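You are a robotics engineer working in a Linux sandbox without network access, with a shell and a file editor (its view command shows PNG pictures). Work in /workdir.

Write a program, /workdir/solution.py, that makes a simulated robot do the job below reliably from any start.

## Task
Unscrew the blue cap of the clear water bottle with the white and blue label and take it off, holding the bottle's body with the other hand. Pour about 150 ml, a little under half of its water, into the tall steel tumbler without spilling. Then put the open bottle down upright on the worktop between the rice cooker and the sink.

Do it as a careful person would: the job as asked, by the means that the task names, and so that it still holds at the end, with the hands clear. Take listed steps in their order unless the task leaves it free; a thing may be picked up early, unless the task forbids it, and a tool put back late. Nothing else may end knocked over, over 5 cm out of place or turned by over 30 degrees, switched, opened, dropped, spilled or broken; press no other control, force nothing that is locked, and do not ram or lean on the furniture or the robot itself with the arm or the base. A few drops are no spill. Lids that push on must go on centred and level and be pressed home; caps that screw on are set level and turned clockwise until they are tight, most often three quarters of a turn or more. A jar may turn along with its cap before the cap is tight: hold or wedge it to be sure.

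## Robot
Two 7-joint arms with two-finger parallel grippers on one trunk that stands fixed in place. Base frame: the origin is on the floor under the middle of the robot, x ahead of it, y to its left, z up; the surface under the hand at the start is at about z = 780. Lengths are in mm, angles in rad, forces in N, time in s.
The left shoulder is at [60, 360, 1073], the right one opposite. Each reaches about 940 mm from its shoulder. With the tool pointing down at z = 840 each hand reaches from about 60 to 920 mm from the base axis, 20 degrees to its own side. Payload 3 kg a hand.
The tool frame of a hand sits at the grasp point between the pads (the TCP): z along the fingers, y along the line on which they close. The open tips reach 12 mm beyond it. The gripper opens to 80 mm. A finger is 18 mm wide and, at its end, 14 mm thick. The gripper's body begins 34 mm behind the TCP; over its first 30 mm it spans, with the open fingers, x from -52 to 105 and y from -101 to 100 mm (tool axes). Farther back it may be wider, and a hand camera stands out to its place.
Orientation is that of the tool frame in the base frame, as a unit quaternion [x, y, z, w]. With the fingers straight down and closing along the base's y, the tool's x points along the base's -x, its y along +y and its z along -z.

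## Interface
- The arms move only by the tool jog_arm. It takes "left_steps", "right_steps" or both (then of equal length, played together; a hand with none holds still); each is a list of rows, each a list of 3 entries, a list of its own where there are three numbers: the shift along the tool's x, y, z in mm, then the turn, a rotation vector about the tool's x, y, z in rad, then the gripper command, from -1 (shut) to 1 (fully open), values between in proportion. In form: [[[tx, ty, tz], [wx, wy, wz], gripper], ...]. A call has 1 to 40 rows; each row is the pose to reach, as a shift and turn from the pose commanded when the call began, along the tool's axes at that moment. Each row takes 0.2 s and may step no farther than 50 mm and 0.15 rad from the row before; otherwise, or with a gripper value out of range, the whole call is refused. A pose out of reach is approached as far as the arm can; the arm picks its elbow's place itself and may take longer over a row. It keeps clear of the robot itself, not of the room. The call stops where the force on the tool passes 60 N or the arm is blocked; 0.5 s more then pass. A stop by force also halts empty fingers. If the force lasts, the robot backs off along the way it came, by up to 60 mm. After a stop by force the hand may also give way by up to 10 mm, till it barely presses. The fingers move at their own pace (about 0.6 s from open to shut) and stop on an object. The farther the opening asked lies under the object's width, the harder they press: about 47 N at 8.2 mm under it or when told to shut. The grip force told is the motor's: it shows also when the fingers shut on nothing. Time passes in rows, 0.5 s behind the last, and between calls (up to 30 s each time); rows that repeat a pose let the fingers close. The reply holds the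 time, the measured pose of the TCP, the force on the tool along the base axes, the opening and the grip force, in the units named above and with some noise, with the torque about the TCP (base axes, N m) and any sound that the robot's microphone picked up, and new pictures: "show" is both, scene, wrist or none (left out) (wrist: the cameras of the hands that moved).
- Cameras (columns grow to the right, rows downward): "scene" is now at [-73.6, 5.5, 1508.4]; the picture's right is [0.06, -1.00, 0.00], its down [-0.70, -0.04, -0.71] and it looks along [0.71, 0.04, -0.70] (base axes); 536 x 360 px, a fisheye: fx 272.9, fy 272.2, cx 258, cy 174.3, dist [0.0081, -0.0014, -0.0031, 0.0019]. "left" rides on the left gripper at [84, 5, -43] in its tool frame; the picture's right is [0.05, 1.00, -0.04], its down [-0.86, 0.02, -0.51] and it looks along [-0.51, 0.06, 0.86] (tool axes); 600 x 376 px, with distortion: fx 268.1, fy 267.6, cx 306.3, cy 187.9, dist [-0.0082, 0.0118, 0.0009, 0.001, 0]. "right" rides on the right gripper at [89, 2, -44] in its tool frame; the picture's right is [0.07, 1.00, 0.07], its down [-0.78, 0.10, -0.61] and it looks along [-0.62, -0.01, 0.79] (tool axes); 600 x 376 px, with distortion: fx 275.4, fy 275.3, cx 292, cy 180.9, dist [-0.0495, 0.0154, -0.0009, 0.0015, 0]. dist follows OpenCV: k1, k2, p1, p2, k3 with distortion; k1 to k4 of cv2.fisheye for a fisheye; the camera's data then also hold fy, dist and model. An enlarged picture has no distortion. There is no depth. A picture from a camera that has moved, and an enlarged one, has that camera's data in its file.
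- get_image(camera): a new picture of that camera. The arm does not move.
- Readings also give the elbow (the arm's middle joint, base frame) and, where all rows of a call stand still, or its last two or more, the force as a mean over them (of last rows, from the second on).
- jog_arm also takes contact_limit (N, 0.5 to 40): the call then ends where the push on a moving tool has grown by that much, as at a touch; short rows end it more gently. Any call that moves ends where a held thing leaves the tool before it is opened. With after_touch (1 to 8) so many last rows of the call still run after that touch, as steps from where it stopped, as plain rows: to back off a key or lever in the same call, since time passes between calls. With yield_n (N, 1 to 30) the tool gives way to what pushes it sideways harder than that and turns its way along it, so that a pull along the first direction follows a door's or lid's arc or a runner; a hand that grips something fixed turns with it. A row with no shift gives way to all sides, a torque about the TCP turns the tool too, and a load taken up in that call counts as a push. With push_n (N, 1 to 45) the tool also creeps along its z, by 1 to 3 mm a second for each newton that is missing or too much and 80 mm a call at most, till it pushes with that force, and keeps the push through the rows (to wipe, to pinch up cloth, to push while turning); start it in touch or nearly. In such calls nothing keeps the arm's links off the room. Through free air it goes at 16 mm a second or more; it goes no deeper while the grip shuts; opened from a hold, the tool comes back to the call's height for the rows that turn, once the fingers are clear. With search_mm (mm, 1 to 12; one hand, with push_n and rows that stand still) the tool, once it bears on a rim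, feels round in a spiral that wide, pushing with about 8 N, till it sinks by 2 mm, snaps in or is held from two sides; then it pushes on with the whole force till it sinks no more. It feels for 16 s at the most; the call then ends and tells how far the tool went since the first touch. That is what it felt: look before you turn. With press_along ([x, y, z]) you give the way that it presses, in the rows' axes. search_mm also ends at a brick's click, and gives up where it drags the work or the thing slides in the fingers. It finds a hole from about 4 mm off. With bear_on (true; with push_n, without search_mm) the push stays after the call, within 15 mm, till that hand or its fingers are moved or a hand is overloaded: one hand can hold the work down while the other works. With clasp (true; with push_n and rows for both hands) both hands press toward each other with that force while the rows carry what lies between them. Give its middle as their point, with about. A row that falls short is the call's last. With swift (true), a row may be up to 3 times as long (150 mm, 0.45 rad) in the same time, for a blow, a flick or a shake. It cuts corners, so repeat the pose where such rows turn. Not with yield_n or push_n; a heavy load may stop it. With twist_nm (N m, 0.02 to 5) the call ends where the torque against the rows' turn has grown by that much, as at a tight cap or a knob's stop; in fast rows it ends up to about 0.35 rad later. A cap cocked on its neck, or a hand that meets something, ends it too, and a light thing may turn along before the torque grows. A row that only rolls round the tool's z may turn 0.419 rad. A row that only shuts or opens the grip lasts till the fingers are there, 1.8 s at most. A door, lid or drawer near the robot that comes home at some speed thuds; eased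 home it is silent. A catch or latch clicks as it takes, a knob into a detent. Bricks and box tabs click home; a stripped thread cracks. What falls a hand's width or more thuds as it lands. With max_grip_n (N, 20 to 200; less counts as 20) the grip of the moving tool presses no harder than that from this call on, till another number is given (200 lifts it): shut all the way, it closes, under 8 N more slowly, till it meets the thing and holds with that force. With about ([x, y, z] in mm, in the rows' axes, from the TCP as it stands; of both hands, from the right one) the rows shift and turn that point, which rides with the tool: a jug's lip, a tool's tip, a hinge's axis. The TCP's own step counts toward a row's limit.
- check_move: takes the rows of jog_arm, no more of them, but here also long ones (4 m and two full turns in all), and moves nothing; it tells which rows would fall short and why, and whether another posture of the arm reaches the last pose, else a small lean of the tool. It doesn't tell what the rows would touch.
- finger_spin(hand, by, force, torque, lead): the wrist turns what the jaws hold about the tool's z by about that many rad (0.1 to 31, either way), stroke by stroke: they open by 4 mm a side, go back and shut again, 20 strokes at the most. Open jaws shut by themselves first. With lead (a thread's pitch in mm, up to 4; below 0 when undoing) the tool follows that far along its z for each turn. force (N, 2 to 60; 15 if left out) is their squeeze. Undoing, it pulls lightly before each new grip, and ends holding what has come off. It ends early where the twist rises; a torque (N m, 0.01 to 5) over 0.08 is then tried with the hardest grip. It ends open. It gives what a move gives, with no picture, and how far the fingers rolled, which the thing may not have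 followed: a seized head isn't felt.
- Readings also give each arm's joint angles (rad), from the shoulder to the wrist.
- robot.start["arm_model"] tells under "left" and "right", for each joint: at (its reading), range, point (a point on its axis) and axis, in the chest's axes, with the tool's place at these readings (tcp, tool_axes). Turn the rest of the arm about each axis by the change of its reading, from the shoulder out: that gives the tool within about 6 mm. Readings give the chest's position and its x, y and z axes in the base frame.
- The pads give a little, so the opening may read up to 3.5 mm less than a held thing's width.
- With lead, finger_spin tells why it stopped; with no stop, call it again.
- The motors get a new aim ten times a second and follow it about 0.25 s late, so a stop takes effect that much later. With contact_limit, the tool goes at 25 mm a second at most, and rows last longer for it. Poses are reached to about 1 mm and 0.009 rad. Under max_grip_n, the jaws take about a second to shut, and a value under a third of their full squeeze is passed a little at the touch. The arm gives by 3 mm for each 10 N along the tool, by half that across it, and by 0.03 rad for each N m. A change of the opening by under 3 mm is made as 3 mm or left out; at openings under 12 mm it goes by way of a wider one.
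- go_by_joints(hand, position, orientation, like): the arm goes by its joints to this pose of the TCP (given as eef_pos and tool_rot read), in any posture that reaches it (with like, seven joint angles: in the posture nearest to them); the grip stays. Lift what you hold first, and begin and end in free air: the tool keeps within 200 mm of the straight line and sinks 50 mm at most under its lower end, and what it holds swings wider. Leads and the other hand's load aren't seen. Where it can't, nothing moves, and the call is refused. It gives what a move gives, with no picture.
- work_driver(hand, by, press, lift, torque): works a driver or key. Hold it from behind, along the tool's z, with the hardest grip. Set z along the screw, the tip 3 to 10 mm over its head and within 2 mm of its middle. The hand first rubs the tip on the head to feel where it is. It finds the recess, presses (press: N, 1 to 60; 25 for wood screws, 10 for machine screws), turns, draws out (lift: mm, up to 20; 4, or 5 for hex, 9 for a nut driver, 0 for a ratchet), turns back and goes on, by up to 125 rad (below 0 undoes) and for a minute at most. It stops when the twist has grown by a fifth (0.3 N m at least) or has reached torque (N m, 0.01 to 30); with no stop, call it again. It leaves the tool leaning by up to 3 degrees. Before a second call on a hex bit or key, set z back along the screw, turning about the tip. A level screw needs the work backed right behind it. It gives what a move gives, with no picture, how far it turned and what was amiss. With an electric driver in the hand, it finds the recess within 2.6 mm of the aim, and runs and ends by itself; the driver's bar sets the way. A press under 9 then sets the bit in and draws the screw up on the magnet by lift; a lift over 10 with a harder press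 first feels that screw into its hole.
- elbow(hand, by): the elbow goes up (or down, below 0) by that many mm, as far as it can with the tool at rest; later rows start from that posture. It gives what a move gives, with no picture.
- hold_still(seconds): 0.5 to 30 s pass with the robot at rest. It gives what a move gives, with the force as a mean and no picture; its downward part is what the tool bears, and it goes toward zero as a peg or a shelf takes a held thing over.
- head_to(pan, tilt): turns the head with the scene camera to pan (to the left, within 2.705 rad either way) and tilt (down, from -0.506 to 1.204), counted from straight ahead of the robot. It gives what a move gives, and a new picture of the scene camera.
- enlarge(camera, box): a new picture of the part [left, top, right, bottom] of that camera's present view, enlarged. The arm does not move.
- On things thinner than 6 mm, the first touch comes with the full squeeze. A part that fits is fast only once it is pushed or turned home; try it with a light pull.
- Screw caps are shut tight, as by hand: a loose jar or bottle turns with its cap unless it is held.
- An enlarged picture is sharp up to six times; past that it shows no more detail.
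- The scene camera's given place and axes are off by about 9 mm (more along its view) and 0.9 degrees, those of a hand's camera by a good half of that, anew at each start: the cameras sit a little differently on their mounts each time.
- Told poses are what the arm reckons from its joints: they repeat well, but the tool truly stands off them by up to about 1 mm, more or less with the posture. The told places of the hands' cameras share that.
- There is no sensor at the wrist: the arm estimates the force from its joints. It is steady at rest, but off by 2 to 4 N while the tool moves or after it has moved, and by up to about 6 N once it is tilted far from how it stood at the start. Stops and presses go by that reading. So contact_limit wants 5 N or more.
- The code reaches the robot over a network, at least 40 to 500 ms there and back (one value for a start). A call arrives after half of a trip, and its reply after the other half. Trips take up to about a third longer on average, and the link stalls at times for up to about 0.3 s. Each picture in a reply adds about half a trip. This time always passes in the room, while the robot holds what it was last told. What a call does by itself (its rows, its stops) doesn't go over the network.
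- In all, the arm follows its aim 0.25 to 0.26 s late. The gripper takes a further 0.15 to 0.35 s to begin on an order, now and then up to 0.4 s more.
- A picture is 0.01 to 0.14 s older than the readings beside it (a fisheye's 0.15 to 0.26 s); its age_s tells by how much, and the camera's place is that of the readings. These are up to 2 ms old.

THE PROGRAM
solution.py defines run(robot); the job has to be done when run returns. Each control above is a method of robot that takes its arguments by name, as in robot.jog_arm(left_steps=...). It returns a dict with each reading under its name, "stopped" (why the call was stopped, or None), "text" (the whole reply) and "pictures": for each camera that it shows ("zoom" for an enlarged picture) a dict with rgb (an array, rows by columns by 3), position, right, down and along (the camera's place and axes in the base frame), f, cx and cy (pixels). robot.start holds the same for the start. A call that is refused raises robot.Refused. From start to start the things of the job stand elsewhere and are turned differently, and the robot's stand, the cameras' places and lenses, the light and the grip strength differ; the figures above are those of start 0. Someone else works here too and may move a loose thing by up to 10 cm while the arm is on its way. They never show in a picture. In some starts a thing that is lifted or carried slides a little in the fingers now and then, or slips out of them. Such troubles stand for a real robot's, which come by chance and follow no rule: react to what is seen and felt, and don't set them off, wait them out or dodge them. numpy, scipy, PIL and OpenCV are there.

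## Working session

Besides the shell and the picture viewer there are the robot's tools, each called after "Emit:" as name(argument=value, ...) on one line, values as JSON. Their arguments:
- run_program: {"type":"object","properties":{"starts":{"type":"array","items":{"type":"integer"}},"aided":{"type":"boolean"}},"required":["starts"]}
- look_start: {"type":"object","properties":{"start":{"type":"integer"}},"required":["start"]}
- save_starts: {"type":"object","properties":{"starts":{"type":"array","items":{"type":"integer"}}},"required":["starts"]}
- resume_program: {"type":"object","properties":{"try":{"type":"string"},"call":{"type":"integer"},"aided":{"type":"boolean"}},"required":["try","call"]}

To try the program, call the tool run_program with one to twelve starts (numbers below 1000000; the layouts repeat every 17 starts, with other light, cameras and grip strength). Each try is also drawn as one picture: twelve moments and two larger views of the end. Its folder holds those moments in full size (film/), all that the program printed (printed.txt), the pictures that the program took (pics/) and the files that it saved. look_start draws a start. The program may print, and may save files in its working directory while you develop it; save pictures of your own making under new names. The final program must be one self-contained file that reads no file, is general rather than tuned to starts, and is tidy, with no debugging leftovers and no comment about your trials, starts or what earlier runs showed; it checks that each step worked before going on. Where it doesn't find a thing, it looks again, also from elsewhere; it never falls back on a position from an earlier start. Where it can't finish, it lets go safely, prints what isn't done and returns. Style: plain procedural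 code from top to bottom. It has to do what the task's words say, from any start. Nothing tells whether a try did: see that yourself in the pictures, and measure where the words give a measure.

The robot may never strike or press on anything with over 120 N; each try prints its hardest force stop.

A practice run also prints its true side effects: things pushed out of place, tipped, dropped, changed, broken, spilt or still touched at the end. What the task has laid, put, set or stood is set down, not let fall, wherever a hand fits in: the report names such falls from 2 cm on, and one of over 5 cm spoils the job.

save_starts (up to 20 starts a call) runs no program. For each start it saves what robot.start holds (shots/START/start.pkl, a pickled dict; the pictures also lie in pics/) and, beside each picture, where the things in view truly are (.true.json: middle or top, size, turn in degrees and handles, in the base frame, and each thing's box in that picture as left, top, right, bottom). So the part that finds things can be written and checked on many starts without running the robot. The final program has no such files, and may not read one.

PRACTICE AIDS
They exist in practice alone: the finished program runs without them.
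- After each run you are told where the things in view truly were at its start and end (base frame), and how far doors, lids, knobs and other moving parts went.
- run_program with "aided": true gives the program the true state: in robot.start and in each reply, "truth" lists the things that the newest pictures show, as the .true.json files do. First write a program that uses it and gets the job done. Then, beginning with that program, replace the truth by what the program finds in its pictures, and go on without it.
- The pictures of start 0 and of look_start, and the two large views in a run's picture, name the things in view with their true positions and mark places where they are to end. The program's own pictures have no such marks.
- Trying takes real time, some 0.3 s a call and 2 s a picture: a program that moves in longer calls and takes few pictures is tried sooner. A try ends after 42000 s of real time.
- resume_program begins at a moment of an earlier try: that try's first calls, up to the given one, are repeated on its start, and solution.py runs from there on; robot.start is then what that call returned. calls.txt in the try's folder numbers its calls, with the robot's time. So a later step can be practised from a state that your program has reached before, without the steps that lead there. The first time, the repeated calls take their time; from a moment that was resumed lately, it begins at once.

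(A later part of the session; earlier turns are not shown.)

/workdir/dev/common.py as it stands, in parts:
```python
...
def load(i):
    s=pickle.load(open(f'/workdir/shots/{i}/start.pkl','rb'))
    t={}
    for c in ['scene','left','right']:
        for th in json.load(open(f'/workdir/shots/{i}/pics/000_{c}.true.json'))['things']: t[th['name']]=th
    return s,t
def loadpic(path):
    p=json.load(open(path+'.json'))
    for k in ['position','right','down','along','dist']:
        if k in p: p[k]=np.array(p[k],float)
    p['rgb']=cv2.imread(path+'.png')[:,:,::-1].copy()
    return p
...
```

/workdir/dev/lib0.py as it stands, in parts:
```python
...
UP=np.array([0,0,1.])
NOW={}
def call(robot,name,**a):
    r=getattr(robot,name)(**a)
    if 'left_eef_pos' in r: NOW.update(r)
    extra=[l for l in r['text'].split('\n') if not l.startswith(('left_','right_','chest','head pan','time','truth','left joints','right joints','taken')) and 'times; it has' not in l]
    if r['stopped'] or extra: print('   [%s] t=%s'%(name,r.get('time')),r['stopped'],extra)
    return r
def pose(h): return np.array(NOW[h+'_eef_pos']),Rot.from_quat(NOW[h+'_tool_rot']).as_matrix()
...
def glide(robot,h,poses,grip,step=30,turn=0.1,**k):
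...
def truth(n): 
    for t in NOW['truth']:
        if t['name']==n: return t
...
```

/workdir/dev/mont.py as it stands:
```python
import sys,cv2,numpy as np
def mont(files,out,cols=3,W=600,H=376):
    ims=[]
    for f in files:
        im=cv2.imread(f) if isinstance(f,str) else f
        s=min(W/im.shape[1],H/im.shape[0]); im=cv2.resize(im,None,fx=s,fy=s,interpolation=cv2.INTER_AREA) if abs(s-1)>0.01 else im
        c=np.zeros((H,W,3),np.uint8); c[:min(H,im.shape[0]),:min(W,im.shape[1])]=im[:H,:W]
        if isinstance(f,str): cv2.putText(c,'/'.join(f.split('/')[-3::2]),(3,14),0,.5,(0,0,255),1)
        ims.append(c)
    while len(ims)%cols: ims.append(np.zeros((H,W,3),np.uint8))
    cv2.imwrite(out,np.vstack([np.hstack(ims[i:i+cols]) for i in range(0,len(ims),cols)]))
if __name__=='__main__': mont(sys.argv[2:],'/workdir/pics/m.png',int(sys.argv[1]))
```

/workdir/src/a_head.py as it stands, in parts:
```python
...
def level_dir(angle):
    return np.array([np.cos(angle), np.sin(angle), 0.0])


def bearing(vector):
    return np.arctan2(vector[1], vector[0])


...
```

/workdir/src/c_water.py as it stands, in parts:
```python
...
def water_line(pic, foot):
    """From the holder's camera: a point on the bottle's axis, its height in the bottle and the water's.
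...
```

```bash
cd /workdir; cp solution.py keep/sol_wet_013.py; cat dev/lib0.py > solution.py; cat >> solution.py <<'E'
def run(robot):
    NOW.update(robot.start); h='right'
    def st(tag,show='wrist',n=2):
        r=call(robot,'jog_arm',right_steps=[[[0,0,0],[0,0,0],G[0]]]*n,show=show)
        t=truth('water bottle cap'); print(tag,r['time'],r[h+'_eef_pos'],r[h+'_contact_force'],r[h+'_grip_width'],r[h+'_gripper_force'],t and (t['centre'],t['tilt'],t['yaw']))
    G=[-1]; st('shut')
    call(robot,'enlarge',camera=h,box=[150,190,450,376])
    G[0]=0.3; st('open'); st('wait',n=15)
    call(robot,'enlarge',camera=h,box=[150,190,450,376])
    p,R=pose(h)
    glide(robot,h,[(p+12*UP,R)],G[0]); st('up')
    call(robot,'enlarge',camera=h,box=[150,190,450,376])
    G[0]=1; st('wide')
    call(robot,'enlarge',camera=h,box=[150,190,450,376])
E
```

```text
(no output)
```

Emit:
resume_program(try="013_start111", call=61, aided=true)

```text
start 111: the program ran to its end; ended at 76 s after 10 calls; force stops 0; side effects: water is still touched; picture: runs/014_start111/film.png
truly, at the start (base frame, mm): water bottle middle [703.0, 20.0, 884.0], turned -8.0 degrees; steel tumbler middle [957.0, 93.0, 875.0], turned -84.0 degrees; back worktop top [738.0, 317.0, 780.0], turned -92.0 degrees; water bottle cap middle [703.0, 20.0, 984.0], turned -8.0 degrees
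truly, at the end (base frame, mm): water bottle middle [702.0, 20.0, 884.0], turned -8.0 degrees; steel tumbler middle [957.0, 93.0, 875.0], turned -84.0 degrees; back worktop top [738.0, 317.0, 780.0], turned -92.0 degrees; water bottle cap middle [577.0, -227.0, 788.0], turned -123.0 degrees; dish cloth middle [580.0, -449.0, 775.0], its own corners [[520.0, -320.0, 734.0], [521.0, -579.0, 733.0], [672.0, -577.0, 783.0], [668.0, -316.0, 783.0]], 80% lying open; sink cupboard right door middle [551.0, -360.0, 377.0], turned to 0.0 degrees (shut 0.0, open 100.0)
truly, parts that move: sink cupboard right door turns from 0 (shut) to 100 (open) degrees: 0 at the start, 0 to 0 on the way, 0 at the end
shut 68.0 [588.4, -235.6, 794.0] [0.7, 0.5, 3.7] 31.9 23.8 ([589.0, -236.0, 789.0], 1, -123.0)
open 69.5 [588.2, -235.6, 794.0] [0.3, 0.2, 2.6] 51.9 0.0 ([581.0, -229.0, 789.0], 1, -123.0)
wait 73.0 [588.3, -235.6, 794.1] [0.4, 0.4, 2.6] 51.9 0.2 ([581.0, -229.0, 789.0], 1, -123.0)
right at [ 587.8 -235.8  805.5] err [-0.5 -0.2 -0.6] 0.000 q [0.119, 0.454, 0.103, 2.238, -0.094, 0.456, -0.529] F [1.3, 0.5, 3.8] w 51.9 0.0
up 74.9 [587.9, -235.7, 805.5] [1.2, 0.2, 3.9] 51.9 0.0 ([581.0, -229.0, 800.0], 1, -123.0)
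wide 76.3 [587.9, -235.7, 805.5] [1.3, 0.5, 4.0] 79.9 0.1 ([577.0, -227.0, 788.0], 0, -123.0)
```

```bash
cd /workdir; python3 dev/mont.py 2 runs/014_start111/pics/*zoom.png
```

```text
(no output)
```

View /workdir/pics/m.png

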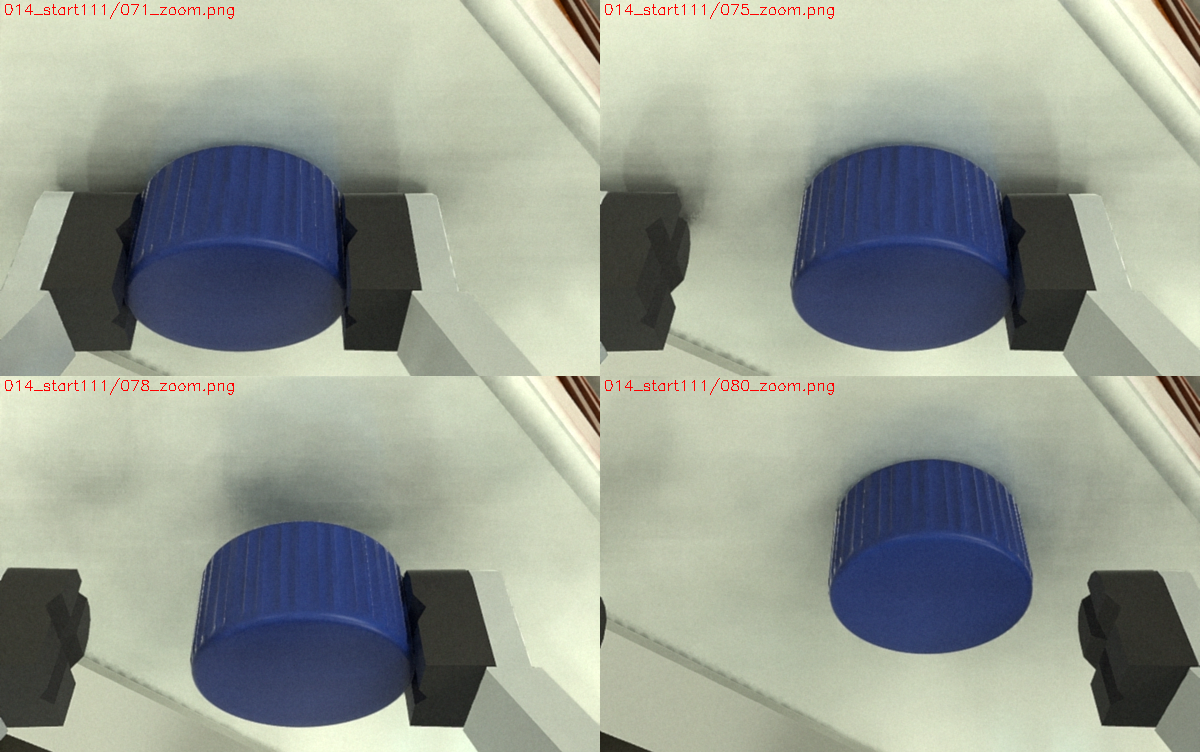

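```bash
cd /workdir; cat > dev/collect.py <<'E'
# copies the holder's gauge pictures of runs into keep/gauge
import sys,glob,re,os,shutil,json,io,contextlib; sys.path.insert(0,'/workdir/dev')
from common import loadpic
exec(''.join(open(f'/workdir/src/{n}.py').read() for n in 'a_head b_vision c_water'.split()))
os.makedirs('/workdir/keep/gauge',exist_ok=True)
for d in sorted(sum([glob.glob(f'/workdir/runs/{p}*') for p in sys.argv[1:]],[])):
    for p in sorted(glob.glob(d+'/pics/*_left.png')+glob.glob(d+'/pics/*_right.png')):
        j=json.load(open(p[:-3]+'json'))
        if not(-0.7<j['along'][2]<-0.4 and j['down'][2]<-0.7): continue
        pic=loadpic(p[:-4]); foot=pic['position']+49*level_dir(bearing(pic['along']))-168*UP
        with contextlib.redirect_stdout(io.StringIO()): r=water_line(pic,foot)
        if r and r[1]:
            n='/workdir/keep/gauge/'+os.path.basename(d)+'_'+os.path.basename(p)[:-4]
            shutil.copy(p,n+'.png'); shutil.copy(p[:-3]+'json',n+'.json')
E
python3 dev/collect.py 013; cp keep/006_start0/148_left.* keep/007_start0/073_left.* keep/gauge/; ls keep/gauge/*.png; python3 dev/mont.py 3 $(ls keep/gauge/013*.png | awk 'NR<=3||NR==6||NR>=8')
```

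```text
keep/gauge/013_start103_129_left.png
keep/gauge/013_start103_140_left.png
keep/gauge/013_start104_134_right.png
keep/gauge/013_start104_140_right.png
keep/gauge/013_start111_093_left.png
keep/gauge/013_start111_096_left.png
keep/gauge/013_start111_097_left.png
keep/gauge/013_start111_110_left.png
keep/gauge/013_start111_116_left.png
keep/gauge/073_left.png
keep/gauge/148_left.png
```

View /workdir/pics/m.png

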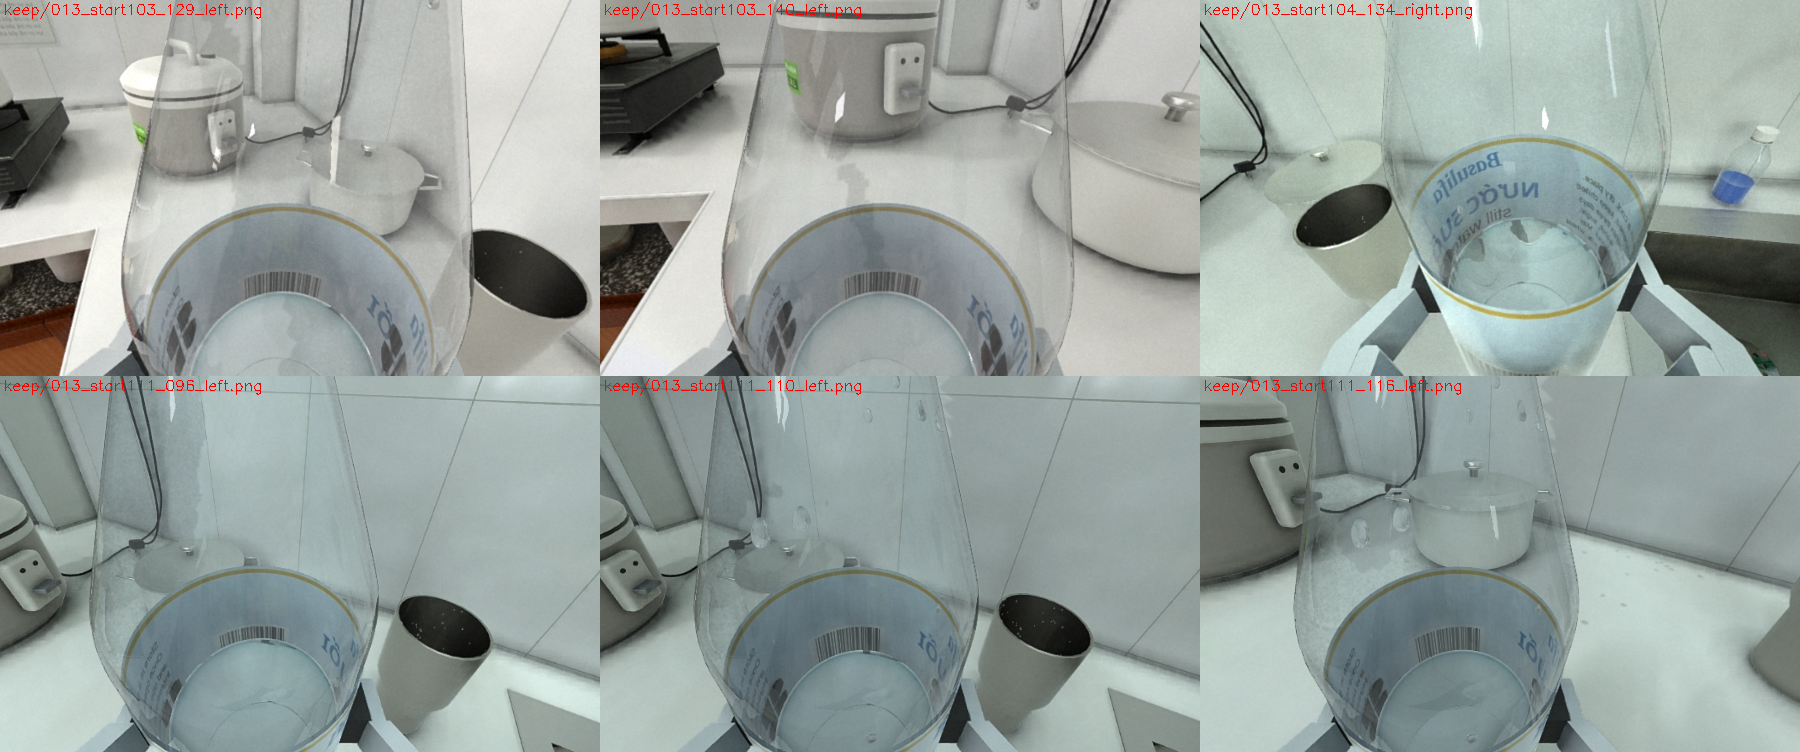

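```bash
cd /workdir; ls runs/013_start111/film runs/013_start111/pics | grep png | tail -32 | tr '\n' ' '; ls runs/013_start111/film; python3 - <<'E'
import cv2,glob,numpy as np
fs=[sorted(glob.glob('/workdir/runs/013_start111/pics/*left.png'))[-1],'/workdir/runs/013_start111/pics/116_left.png',sorted(glob.glob('/workdir/runs/013_start111/pics/*right.png'))[-1],sorted(glob.glob('/workdir/runs/013_start104/pics/*left.png'))[-1]]
ims=[cv2.resize(cv2.imread(f),(900,564),interpolation=cv2.INTER_CUBIC) for f in fs]
ims=[np.clip((i.astype(float)-np.median(i))*2+150,0,255).astype(np.uint8) for i in ims]
cv2.imwrite('/workdir/pics/m.png',np.vstack([np.hstack(ims[:2]),np.hstack(ims[2:])]))
E
```

```text
045_zoom.png 047_right.png 048_zoom.png 050_left.png 053_left.png 055_right.png 056_zoom.png 059_right.png 060_zoom.png 073_right.png 074_zoom.png 078_left.png 079_left.png 080_zoom.png 081_right.png 082_zoom.png 084_right.png 085_zoom.png 093_left.png 096_left.png 097_left.png 098_zoom.png 099_right.png 100_zoom.png 103_right.png 104_zoom.png 110_left.png 111_right.png 113_zoom.png 116_left.png 124_left.png 125_zoom.png 00_0s.png
01_0s.png
02_2s.png
03_7s.png
04_19s.png
05_30s.png
06_70s.png
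07_81s.png
08_96s.png
09_110s.png
10_122s.png
11_133s.png
```

View /workdir/pics/m.png

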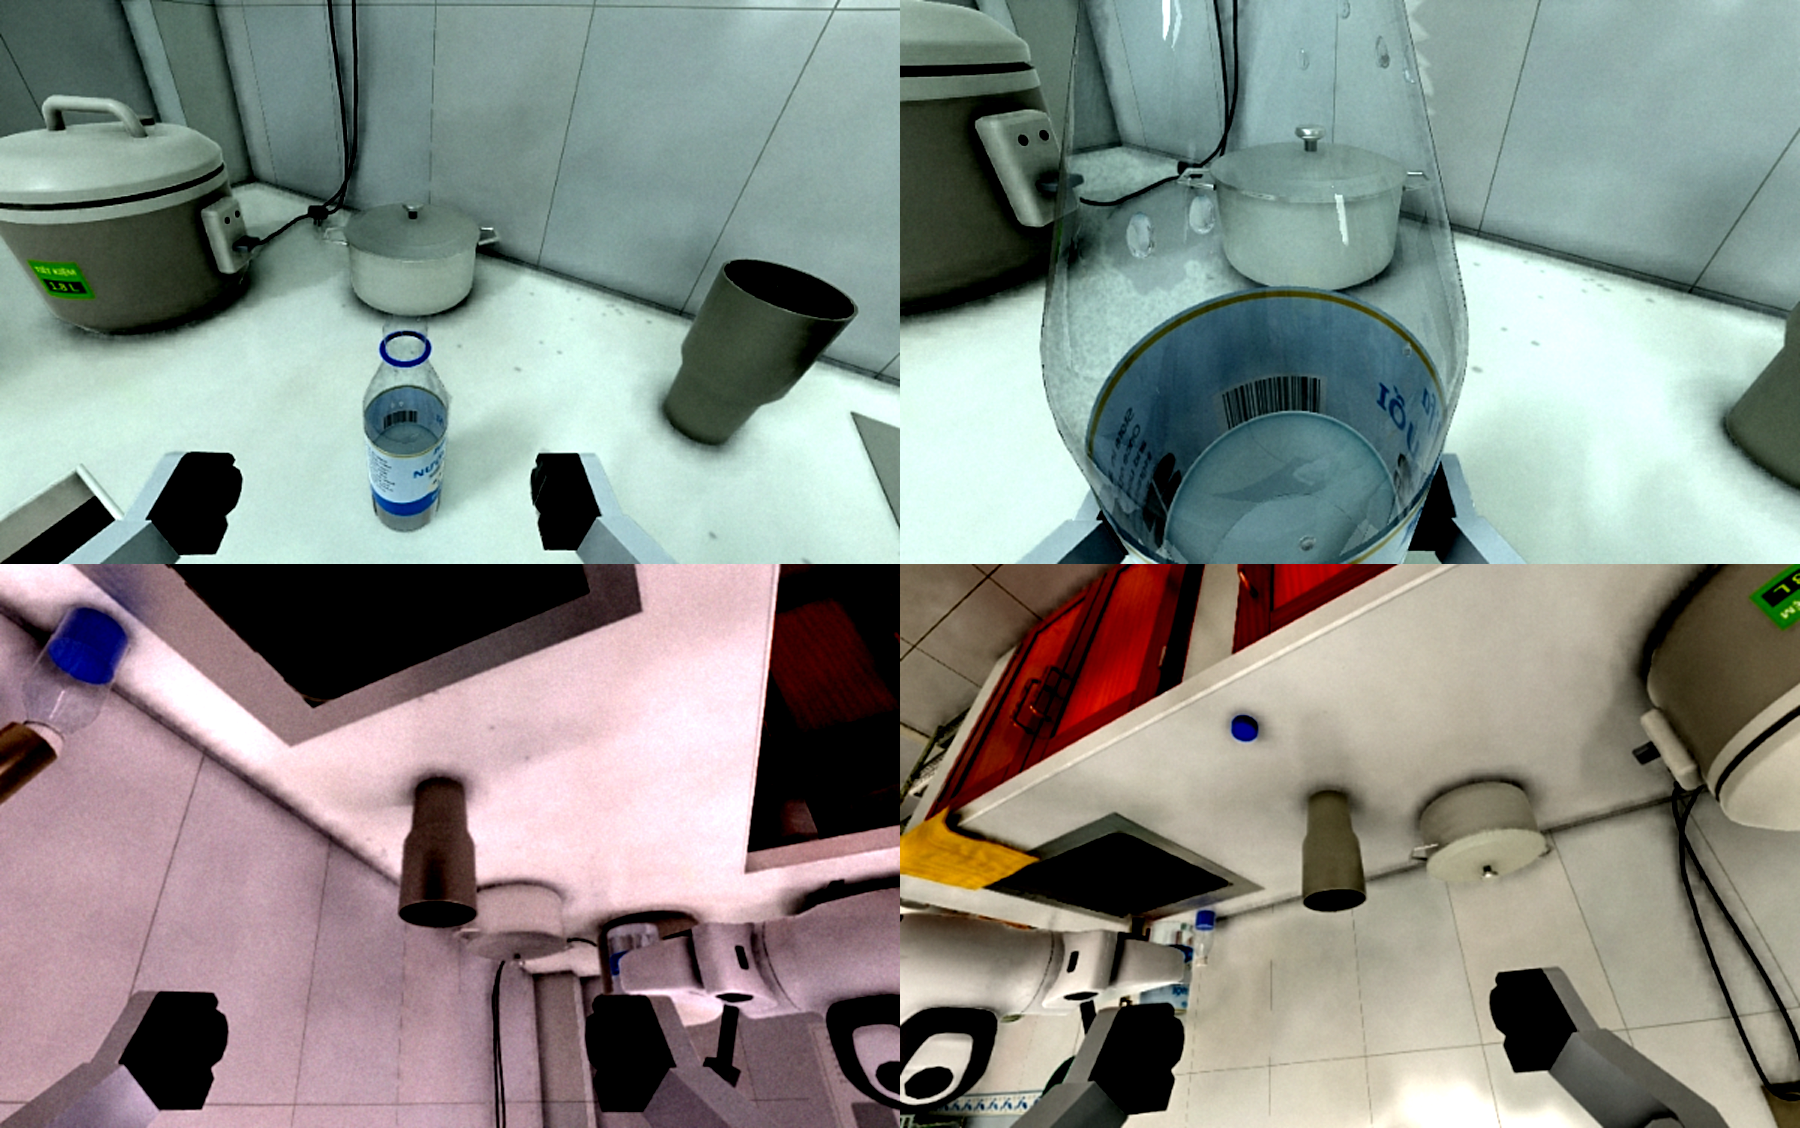

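```bash
cd /workdir && ls && wc -l src/*.py && cat src/a_head.py src/d_arms.py src/e_look.py
```

```text
dev
frames.py
keep
pics
runs
shots
solution.py
src
start0
summ.py
  121 src/a_head.py
  170 src/b_vision.py
   81 src/c_water.py
  171 src/d_arms.py
  114 src/e_look.py
  420 src/f_job.py
 1077 total
"""Unscrew the water bottle, pour about 150 ml into the steel tumbler and stand the bottle down.

One hand (the holder) grips the bottle's body from the side. The other (the helper) takes the cap
off, sets it down and then watches the tumbler. Lengths are in mm, volumes in ml.
"""
from contextlib import suppress
from types import SimpleNamespace

import cv2
import numpy as np
from scipy.ndimage import gaussian_filter1d, map_coordinates
from scipy.optimize import brentq, least_squares, minimize
from scipy.spatial.transform import Rotation

# The bottle, with heights counted from its foot: (height, outer radius), and what sits on it.
BOTTLE = np.array([(0, 25), (5, 29.5), (12, 31), (138, 31), (148, 29.5), (157, 25.5), (167, 21.3),
                   (176, 17.2), (183, 13.5), (208, 13.5)])
MOUTH, NECK_R, BODY_R, WALL = 208.0, 13.5, 31.0, 1.0
CAP_TOP, CAP_H = 212.0, 16.0
ORANGE_LINE, WATER_R = 120.0, 29.6
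RIM, RIM_R = 190.0, 49.0

# Outlines as circles (radius, height above the thing's top).
OUTLINES = {"cap": [(15.6, 0), (16.2, -1), (16.2, -16), (16, -19), (16, -21)],
            "ring": [(15.5, -19.5), (15.5, -22.4)],
            "tumbler": [(47.4, 0)]}

# The stream, in ml/s: FLOW_GAIN * (the surface's height above the lip + FLOW_HEAD) ** FLOW_POWER.
FLOW_GAIN, FLOW_HEAD, FLOW_POWER = 0.00275, 4.2, 3.45

# The lip's way to the tumbler: (tilt in degrees, short of its middle, drawn back along the tool, above its rim).
LIP_PATH = np.array([(0, 190, 80, 228), (25, 125, 40, 190), (50, 62, 0, 112), (62, 34, 0, 64),
                     (70, 21, 0, 35), (75, 16, 0, 23), (88, 16, 0, 14)])

# Balls that cover a hand: (x, y, z in tool axes, radius).
HAND_BALLS = np.array([(0, -75, -68, 42), (0, 0, -68, 42), (0, 75, -68, 42), (88, 0, -48, 28),
                       (0, 0, -140, 50), (0, 0, -230, 50)])
ELBOW_INWARD = (0.9, -0.4, 1.5, -1.9, 1.0, -0.4)
STRAIGHT_ELBOW = 0.45
DOWN_REACH = 765.0
FRONT_STRIP, FREE_DEPTH, BACK_ROW_HEIGHT = 60.0, 370.0, 130.0
SINK_HALF, COOKER_HALF = 260.0, 70.0
BOTTLE_GRIP_N = 40

POUR_ML, POUR_SLACK = 150.0, 15.0
WORKTOP_GUESS = 780.0
GRIP_HEIGHT, GRIP_AHEAD = 80.0, 2.5
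ROW_S = 0.2
UP = np.array([0.0, 0.0, 1.0])
UPRIGHT = np.eye(3)
OUTWARD = {"left": 1, "right": -1}

# What the filter estimates: how each camera sits off its told place, and the tops of the two things.
SLOT = {"scene": slice(0, 6), "left": slice(6, 12), "right": slice(12, 18),
        "cap": slice(18, 21), "ring": slice(18, 21), "tumbler": slice(21, 24)}


class Failed(Exception):
    """A step could not be done."""


class NoWay(Failed):
    """No rehearsed route was good enough, so nothing moved."""


# ---------------------------------------------------------------- geometry

def level_dir(angle):
    return np.array([np.cos(angle), np.sin(angle), 0.0])


def bearing(vector):
    return np.arctan2(vector[1], vector[0])


def turn(rotvec):
    return Rotation.from_rotvec(rotvec).as_matrix()


def rotvec(matrix):
    return Rotation.from_matrix(matrix).as_rotvec()


def skew(v):
    return np.array([[0, -v[2], v[1]], [v[2], 0, -v[0]], [-v[1], v[0], 0]])


def at_height(point, z):
    return np.array([point[0], point[1], z])


def apart(a, b):
    """Distance as seen from above."""
    return np.linalg.norm((a - b)[..., :2], axis=-1)


def grid(*axes):
    return np.stack(np.meshgrid(*axes, indexing="ij"), -1).reshape(-1, len(axes)).astype(float)


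def circle(radius, height, count):
    return np.array([radius * level_dir(a) + height * UP for a in np.arange(count) * 2 * np.pi / count])


def sideways(heading):
    """Tool axes with the fingers level along the heading and the camera on top."""
    z = level_dir(heading)
    return np.stack([UP, np.cross(z, UP), z], 1)


def downward(heading):
    """Tool axes with the fingers down and the camera looking toward the heading."""
    x = -level_dir(heading)
    return np.stack([x, np.cross(-UP, x), -UP], 1)


def tipped(heading, angle):
    """The turn that tips what is upright toward the heading."""
    return turn(np.cross(UP, level_dir(heading)) * angle)




# ---------------------------------------------------------------- rehearsing moves

def arm_of(start, hand):
    model = start["arm_model"][hand]
    chest, axes = np.array(start["chest position"]), np.array(start["chest axes"])
    pivots = np.array(model["axis"]) @ axes
    low, high = np.array(model["range"]).T
    low[3] = STRAIGHT_ELBOW
    return SimpleNamespace(at=np.array(model["at"]), low=low, high=high,
                           points=chest + np.array(model["point"]) @ axes,
                           pivots=pivots / np.linalg.norm(pivots, axis=1, keepdims=True),
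                           tcp=chest + np.array(model["tcp"]) @ axes,
                           axes=turn(rotvec((np.array(model["tool_axes"]) @ axes).T)))


def forward(arm, postures):
    """For each posture: the TCP, the tool's axes, and each joint's place and axis."""
    spin, shift, points, pivots = np.tile(UPRIGHT, (len(postures), 1, 1)), 0, [], []
    for point, pivot, angles in zip(arm.points, arm.pivots, (postures - arm.at).T):
        points.append(spin @ point + shift)
        pivots.append(spin @ pivot)
        spin = spin @ turn(angles[:, None] * pivot)
        shift = points[-1] - spin @ point
    return spin @ arm.tcp + shift, spin @ arm.axes, np.stack(points, 1), np.stack(pivots, 1)


def follow(arm, postures, places, axes, rounds):
    """The postures that the least joint motion leads to, and the room left in their tightest joint."""
    for _ in range(rounds):
        tcp, tool, points, pivots = forward(arm, postures)
        miss = np.hstack([(places - tcp) / 300, rotvec(axes @ tool.swapaxes(1, 2))])
        rates = np.concatenate([np.cross(pivots, tcp[:, None] - points) / 300, pivots], 2)
        change = (rates @ np.linalg.solve(rates.swapaxes(1, 2) @ rates + 2e-3 * np.eye(6), miss[..., None]))[..., 0]
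        change *= 0.4 / np.maximum(np.abs(change).max(1, keepdims=True), 0.4)
        postures = np.clip(postures + change, arm.low, arm.high)
    room = np.minimum(postures - arm.low, arm.high - postures).min(1)
    return postures, room - 10 * np.linalg.norm(miss, axis=1)


def balls(arm, postures):
    """Centres and radii of balls that cover the hand and the forearm."""
    tcp, tool, points, pivots = forward(arm, postures)
    hand = tcp[:, None] + HAND_BALLS[:, :3] @ tool.swapaxes(1, 2)
    wrist, elbow = points[:, 5], points[:, 3]
    forearm = [wrist + side * pivots[:, 5] for side in (-45, 45)] + [wrist + (elbow - wrist) * k / 3 for k in (1, 2, 3)]
    return np.concatenate([hand, np.stack(forearm, 1)], 1), np.r_[HAND_BALLS[:, 3], 58, 58, 70, 70, 85]


def clearance(job, hand, postures):
    """How far the arm stays from the worktop, the tumbler, the other arm and what lines the wall."""
    other = "left" if hand == "right" else "right"
    centres, radii = balls(job.arms[hand], postures)
    others, other_radii = balls(job.arms[other], posture(job, other)[None])
    rim = top_of(job, "tumbler")
    height = centres[..., 2] - rim[2] + RIM
    depth = (centres - job.edge[0]) @ job.edge[1][:, 0]
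    gaps = [np.hypot(np.minimum(depth + 15, 0), np.maximum(height, 0)),
            np.hypot(np.maximum(apart(centres, rim) - RIM_R, 0), np.maximum(height - RIM, 0)),
            np.maximum(FREE_DEPTH - depth, height - BACK_ROW_HEIGHT) / 4 + radii * 0.75 + 18,
            (np.linalg.norm(centres[:, :, None] - others[0], axis=-1) - other_radii).min(2) - 20]
    return (np.min(gaps, axis=0) - radii).min(1)


def rehearse(job, hand, routes, postures=None):
    """For each route (poses in a row): how easily the arm follows it (above 0 if it can), and its last posture."""
    arm = job.arms[hand]
    if postures is None:
        postures = np.tile(posture(job, hand), (len(routes), 1))
    ease = np.full(len(routes), 0.5)
    for stop in zip(*routes):
        places, axes = forward(arm, postures)[:2]
        shift = np.array([p for p, _ in stop]) - places
        swing = rotvec(np.array([a for _, a in stop]) @ axes.swapaxes(1, 2))
        count = 1 + int(max(np.linalg.norm(shift, axis=1).max() / 60, np.linalg.norm(swing, axis=1).max() / 0.25))
        for part in np.arange(1, count + 1) / count:
            postures, room = follow(arm, postures, places + part * shift, turn(part * swing) @ axes, 3)
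            ease = np.min([ease, room, clearance(job, hand, postures) / 50], axis=0)
    return ease, postures


def choose(job, hand, purpose, options, route_of, costs, allowed=True, least=0.0):
    """The option whose route the arm follows best, costs counted."""
    ease = np.where(allowed, rehearse(job, hand, [route_of(*option) for option in options])[0], -1)
    best = np.argmax(ease - costs - 10 * (ease <= least))
    print("   choose", purpose, options[best].round(2), "ease %.2f best %.2f" % (ease[best], ease.max()))  # DEV
    job.log.append((purpose, ease[best], options[best]))  # DEV
    if ease[best] <= least:
        raise NoWay(f"the {hand} arm has no way to {purpose}")
    return options[best]


# ---------------------------------------------------------------- moving

def act(job, control, **args):
    reply = getattr(job.robot, control)(**args)
    job.now.update(reply)
    for hand, width in job.held.items():
        if width and job.now[f"{hand}_grip_width"] < width - 10:
            job.held[hand] = None
            if hand == job.holder:
                raise Failed("the bottle slipped out of the fingers")
    return reply


def pose(job, hand):
    return np.array(job.now[f"{hand}_eef_pos"]), Rotation.from_quat(job.now[f"{hand}_tool_rot"]).as_matrix()


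def posture(job, hand):
    return np.array(job.now[f"{hand}_joint angles"])


def shifted(tool_pose, by):
    return tool_pose[0] + by, tool_pose[1]


def glide(job, hand, route, step=40, swing=0.13, **limits):
    """Moves straight from pose to pose, a row at least for each. Gives why it stopped early, or None."""
    (place, axes), poses = pose(job, hand), []
    for next_place, next_axes in route:
        shift, spin = next_place - place, rotvec(next_axes @ axes.T)
        count = 1 + int(max(np.linalg.norm(shift) / step, np.linalg.norm(spin) / swing))
        poses += [(place + part * shift, turn(part * spin) @ axes) for part in np.arange(1, count + 1) / count]
        place, axes = next_place, next_axes
    for first in range(0, len(poses), 40):
        place, axes = pose(job, hand)
        rows = [[((p - place) @ axes).tolist(), rotvec(axes.T @ a).tolist(), job.grip[hand]]
                for p, a in poses[first:first + 40]]
        stopped = act(job, "jog_arm", **{f"{hand}_steps": rows}, **limits)["stopped"]
        if stopped:
            return stopped
    return None


def reach(job, hand, route, **pace):
    """Glides, and makes sure that the hand got there."""
    stopped = glide(job, hand, route, **pace)
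    place, axes = pose(job, hand)
    if stopped or np.linalg.norm(place - route[-1][0]) > 6 or np.linalg.norm(rotvec(axes.T @ route[-1][1])) > 0.05:
        raise Failed(f"the {hand} hand did not get where it should ({stopped or 'out of reach'})")


def roll(job, hand, angle):
    """Turns the hand about its own axis."""
    count = 1 + int(abs(angle) / 0.35)
    rows = [[[0, 0, 0], [0, 0, angle * k / count], job.grip[hand]] for k in range(1, count + 1)]
    act(job, "jog_arm", **{f"{hand}_steps": rows})


def set_grip(job, hand, command, **limits):
    job.grip[hand], job.held[hand] = command, None
    return act(job, "jog_arm", **{f"{hand}_steps": [[[0, 0, 0], [0, 0, 0], command]] * 2}, **limits)[f"{hand}_grip_width"]


def ease_open(job, hand, opening):
    """Opens the fingers little by little, so that what they held settles between them."""
    widths = np.linspace(job.now[f"{hand}_grip_width"], opening, 6)[1:]
    job.grip[hand], job.held[hand] = opening / 40 - 1, None
    act(job, "jog_arm", **{f"{hand}_steps": [[[0, 0, 0], [0, 0, 0], width / 40 - 1] for width in np.repeat(widths, 3)]})


def touch_down(job, hand, down):
    """From just above the pose, lowers what the hand holds till the worktop bears it."""
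    for limit, slack in ((6, 3), (11, 15)):
        if not glide(job, hand, [shifted(down, -15 * UP)], step=2.5, contact_limit=limit):
            break
        if pose(job, hand)[0][2] - down[0][2] < slack:
            return
    raise Failed("the worktop was not felt where it was seen")


# ---------------------------------------------------------------- keeping track of the things

def top_of(job, thing):
    return job.beliefs[0][1][SLOT[thing]].copy()


def foot_of_bottle(job):
    return top_of(job, "cap") - CAP_TOP * UP


def corrected(job, camera, pic):
    shift, twist = job.beliefs[0][1][SLOT[camera]].reshape(2, 3)
    return with_pose(pic, pic["position"] + camera_axes(pic) @ shift, camera_axes(pic) @ turn(twist))


def picture(job, camera):
    return corrected(job, camera, act(job, "get_image", camera=camera)["pictures"][camera])


def close_up(job, camera, pic, point, radius):
    middle, half = project(pic, point), 1.15 * pic["f"] * radius / ((point - pic["position"]) @ pic["along"])
    size = np.array(pic["rgb"].shape[1::-1])
    box = np.r_[np.clip(middle - half, 0, size - 16), np.clip(middle + half, 16, size)]
    return corrected(job, camera, act(job, "enlarge", camera=camera, box=box.astype(int).tolist())["pictures"]["zoom"])


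def weigh_in(job, camera, pic, thing, top):
    """A Kalman step for each belief, twice: as if the thing had stayed, and as if it had been moved."""
    ray = top - pic["position"]
    seen = np.zeros((3, 24))
    seen[:, SLOT[camera]] = np.hstack([-camera_axes(pic), skew(ray) @ camera_axes(pic)])
    told = top + seen @ job.beliefs[0][1]
    seen[:, SLOT[thing]] = np.eye(3)
    noise = (0.7 + np.linalg.norm(ray) / 800) ** 2 * np.eye(3) + 0.012 ** 2 * np.outer(ray, ray)
    beliefs = []
    for odds, mean, spread in job.beliefs:
        for doubt, moved in ((0, 0), (3, 60)):
            wider = spread.copy()
            wider[SLOT[thing], SLOT[thing]] += np.diag([moved ** 2, moved ** 2, 0])
            miss, scatter = told - seen @ mean, seen @ wider @ seen.T + noise
            gain = wider @ seen.T @ np.linalg.inv(scatter)
            surprise = (miss @ np.linalg.solve(scatter, miss) + np.linalg.slogdet(scatter)[1]) / 2
            beliefs.append((odds - doubt - surprise, mean + gain @ miss, wider - gain @ scatter @ gain.T))
    job.beliefs = sorted(beliefs, key=lambda belief: -belief[0])[:12]


def expect_bottle(job, top, error):
    """Tells the filter where the hand has brought the bottle's top."""
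    for _, mean, spread in job.beliefs:
        mean[SLOT["cap"]] = top
        spread[SLOT["cap"]] = spread[:, SLOT["cap"]] = 0
        spread[SLOT["cap"], SLOT["cap"]] = np.diag([error ** 2, error ** 2, 4])


def look(job, camera, thing, lean=UPRIGHT):
    """Looks for the thing round where it is expected. Gives its top as now believed, or None if not seen."""
    pic = picture(job, camera)
    unknown = job.beliefs[0][2][SLOT[thing], SLOT[thing]][0, 0] > 300 ** 2
    for guess in spot(pic, thing, top_of(job, thing), 950 if unknown else 150, whole=unknown):
        zoom = close_up(job, camera, pic, guess - 8 * UP, 80 if thing == "tumbler" else 48)
        top = fit_outline(zoom, thing, guess, lean)
        report(job, camera, thing, guess, top)  # DEV
        if top is not None and np.linalg.norm(top - guess) < 18 + 0.08 * np.linalg.norm(guess - pic["position"]):
            weigh_in(job, camera, pic, thing, top)
            report(job, "   ->", thing, guess, top_of(job, thing))  # DEV
            return top_of(job, thing)
    print("   look", camera, thing, "not seen")  # DEV
    return None


def vantage_points(job):
    """Names one camera after another, turning free wrists and the head in between."""
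    yield from ("scene", "left", "right")
    for hand in OUTWARD:
        if not job.held[hand] and pose(job, hand)[1][2, 2] < -0.7:
            for angle in (-0.7, -0.7, -0.7, 2.9, -0.8):
                roll(job, hand, OUTWARD[hand] * angle)
                yield hand
    for pan in (0.7, -0.7, 0):
        act(job, "head_to", pan=pan, tilt=0.65)
        yield "scene"


def search(job, name, finder):
    for camera in vantage_points(job):
        found = finder(camera)
        if found is not None:
            return found
    raise Failed(f"the {name} was not found")


def see(job, thing, cameras=()):
    """The thing's top, after a look with each of these cameras or, if none shows it, a search."""
    if all([look(job, camera, thing) is None for camera in cameras]):
        search(job, "open bottle" if thing == "ring" else thing, lambda camera: look(job, camera, thing))
    return top_of(job, thing)


def watch(job, target):
    """Brings the helper high up on its own side, with its camera on the target."""
    hand, shoulder = job.helper, job.arms[job.helper].points[0]

    def route(aside, short):
        way = level_dir(bearing(target - shoulder) + OUTWARD[hand] * aside)
        place = at_height(shoulder + way * (min(apart(target, shoulder), 780) - short), job.edge[0][2] + 400)
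        heading = bearing(target - place)
        lean = np.clip(np.arctan2(apart(target, place) + 80, place[2] + 40 - target[2]) - 0.7, 0, 0.6)
        return [(place, tipped(heading, -lean) @ downward(heading))]

    options = grid([0.4, 0.55, 0.7], [110, 180, 250])
    crowding = [max(280 - apart(route(*option)[0][0], top_of(job, "cap")), 0) / 200 for option in options]
    glide(job, hand, route(*choose(job, hand, "watch", options, route, options @ [0.5, 0.0005] + crowding, least=-np.inf)))
```

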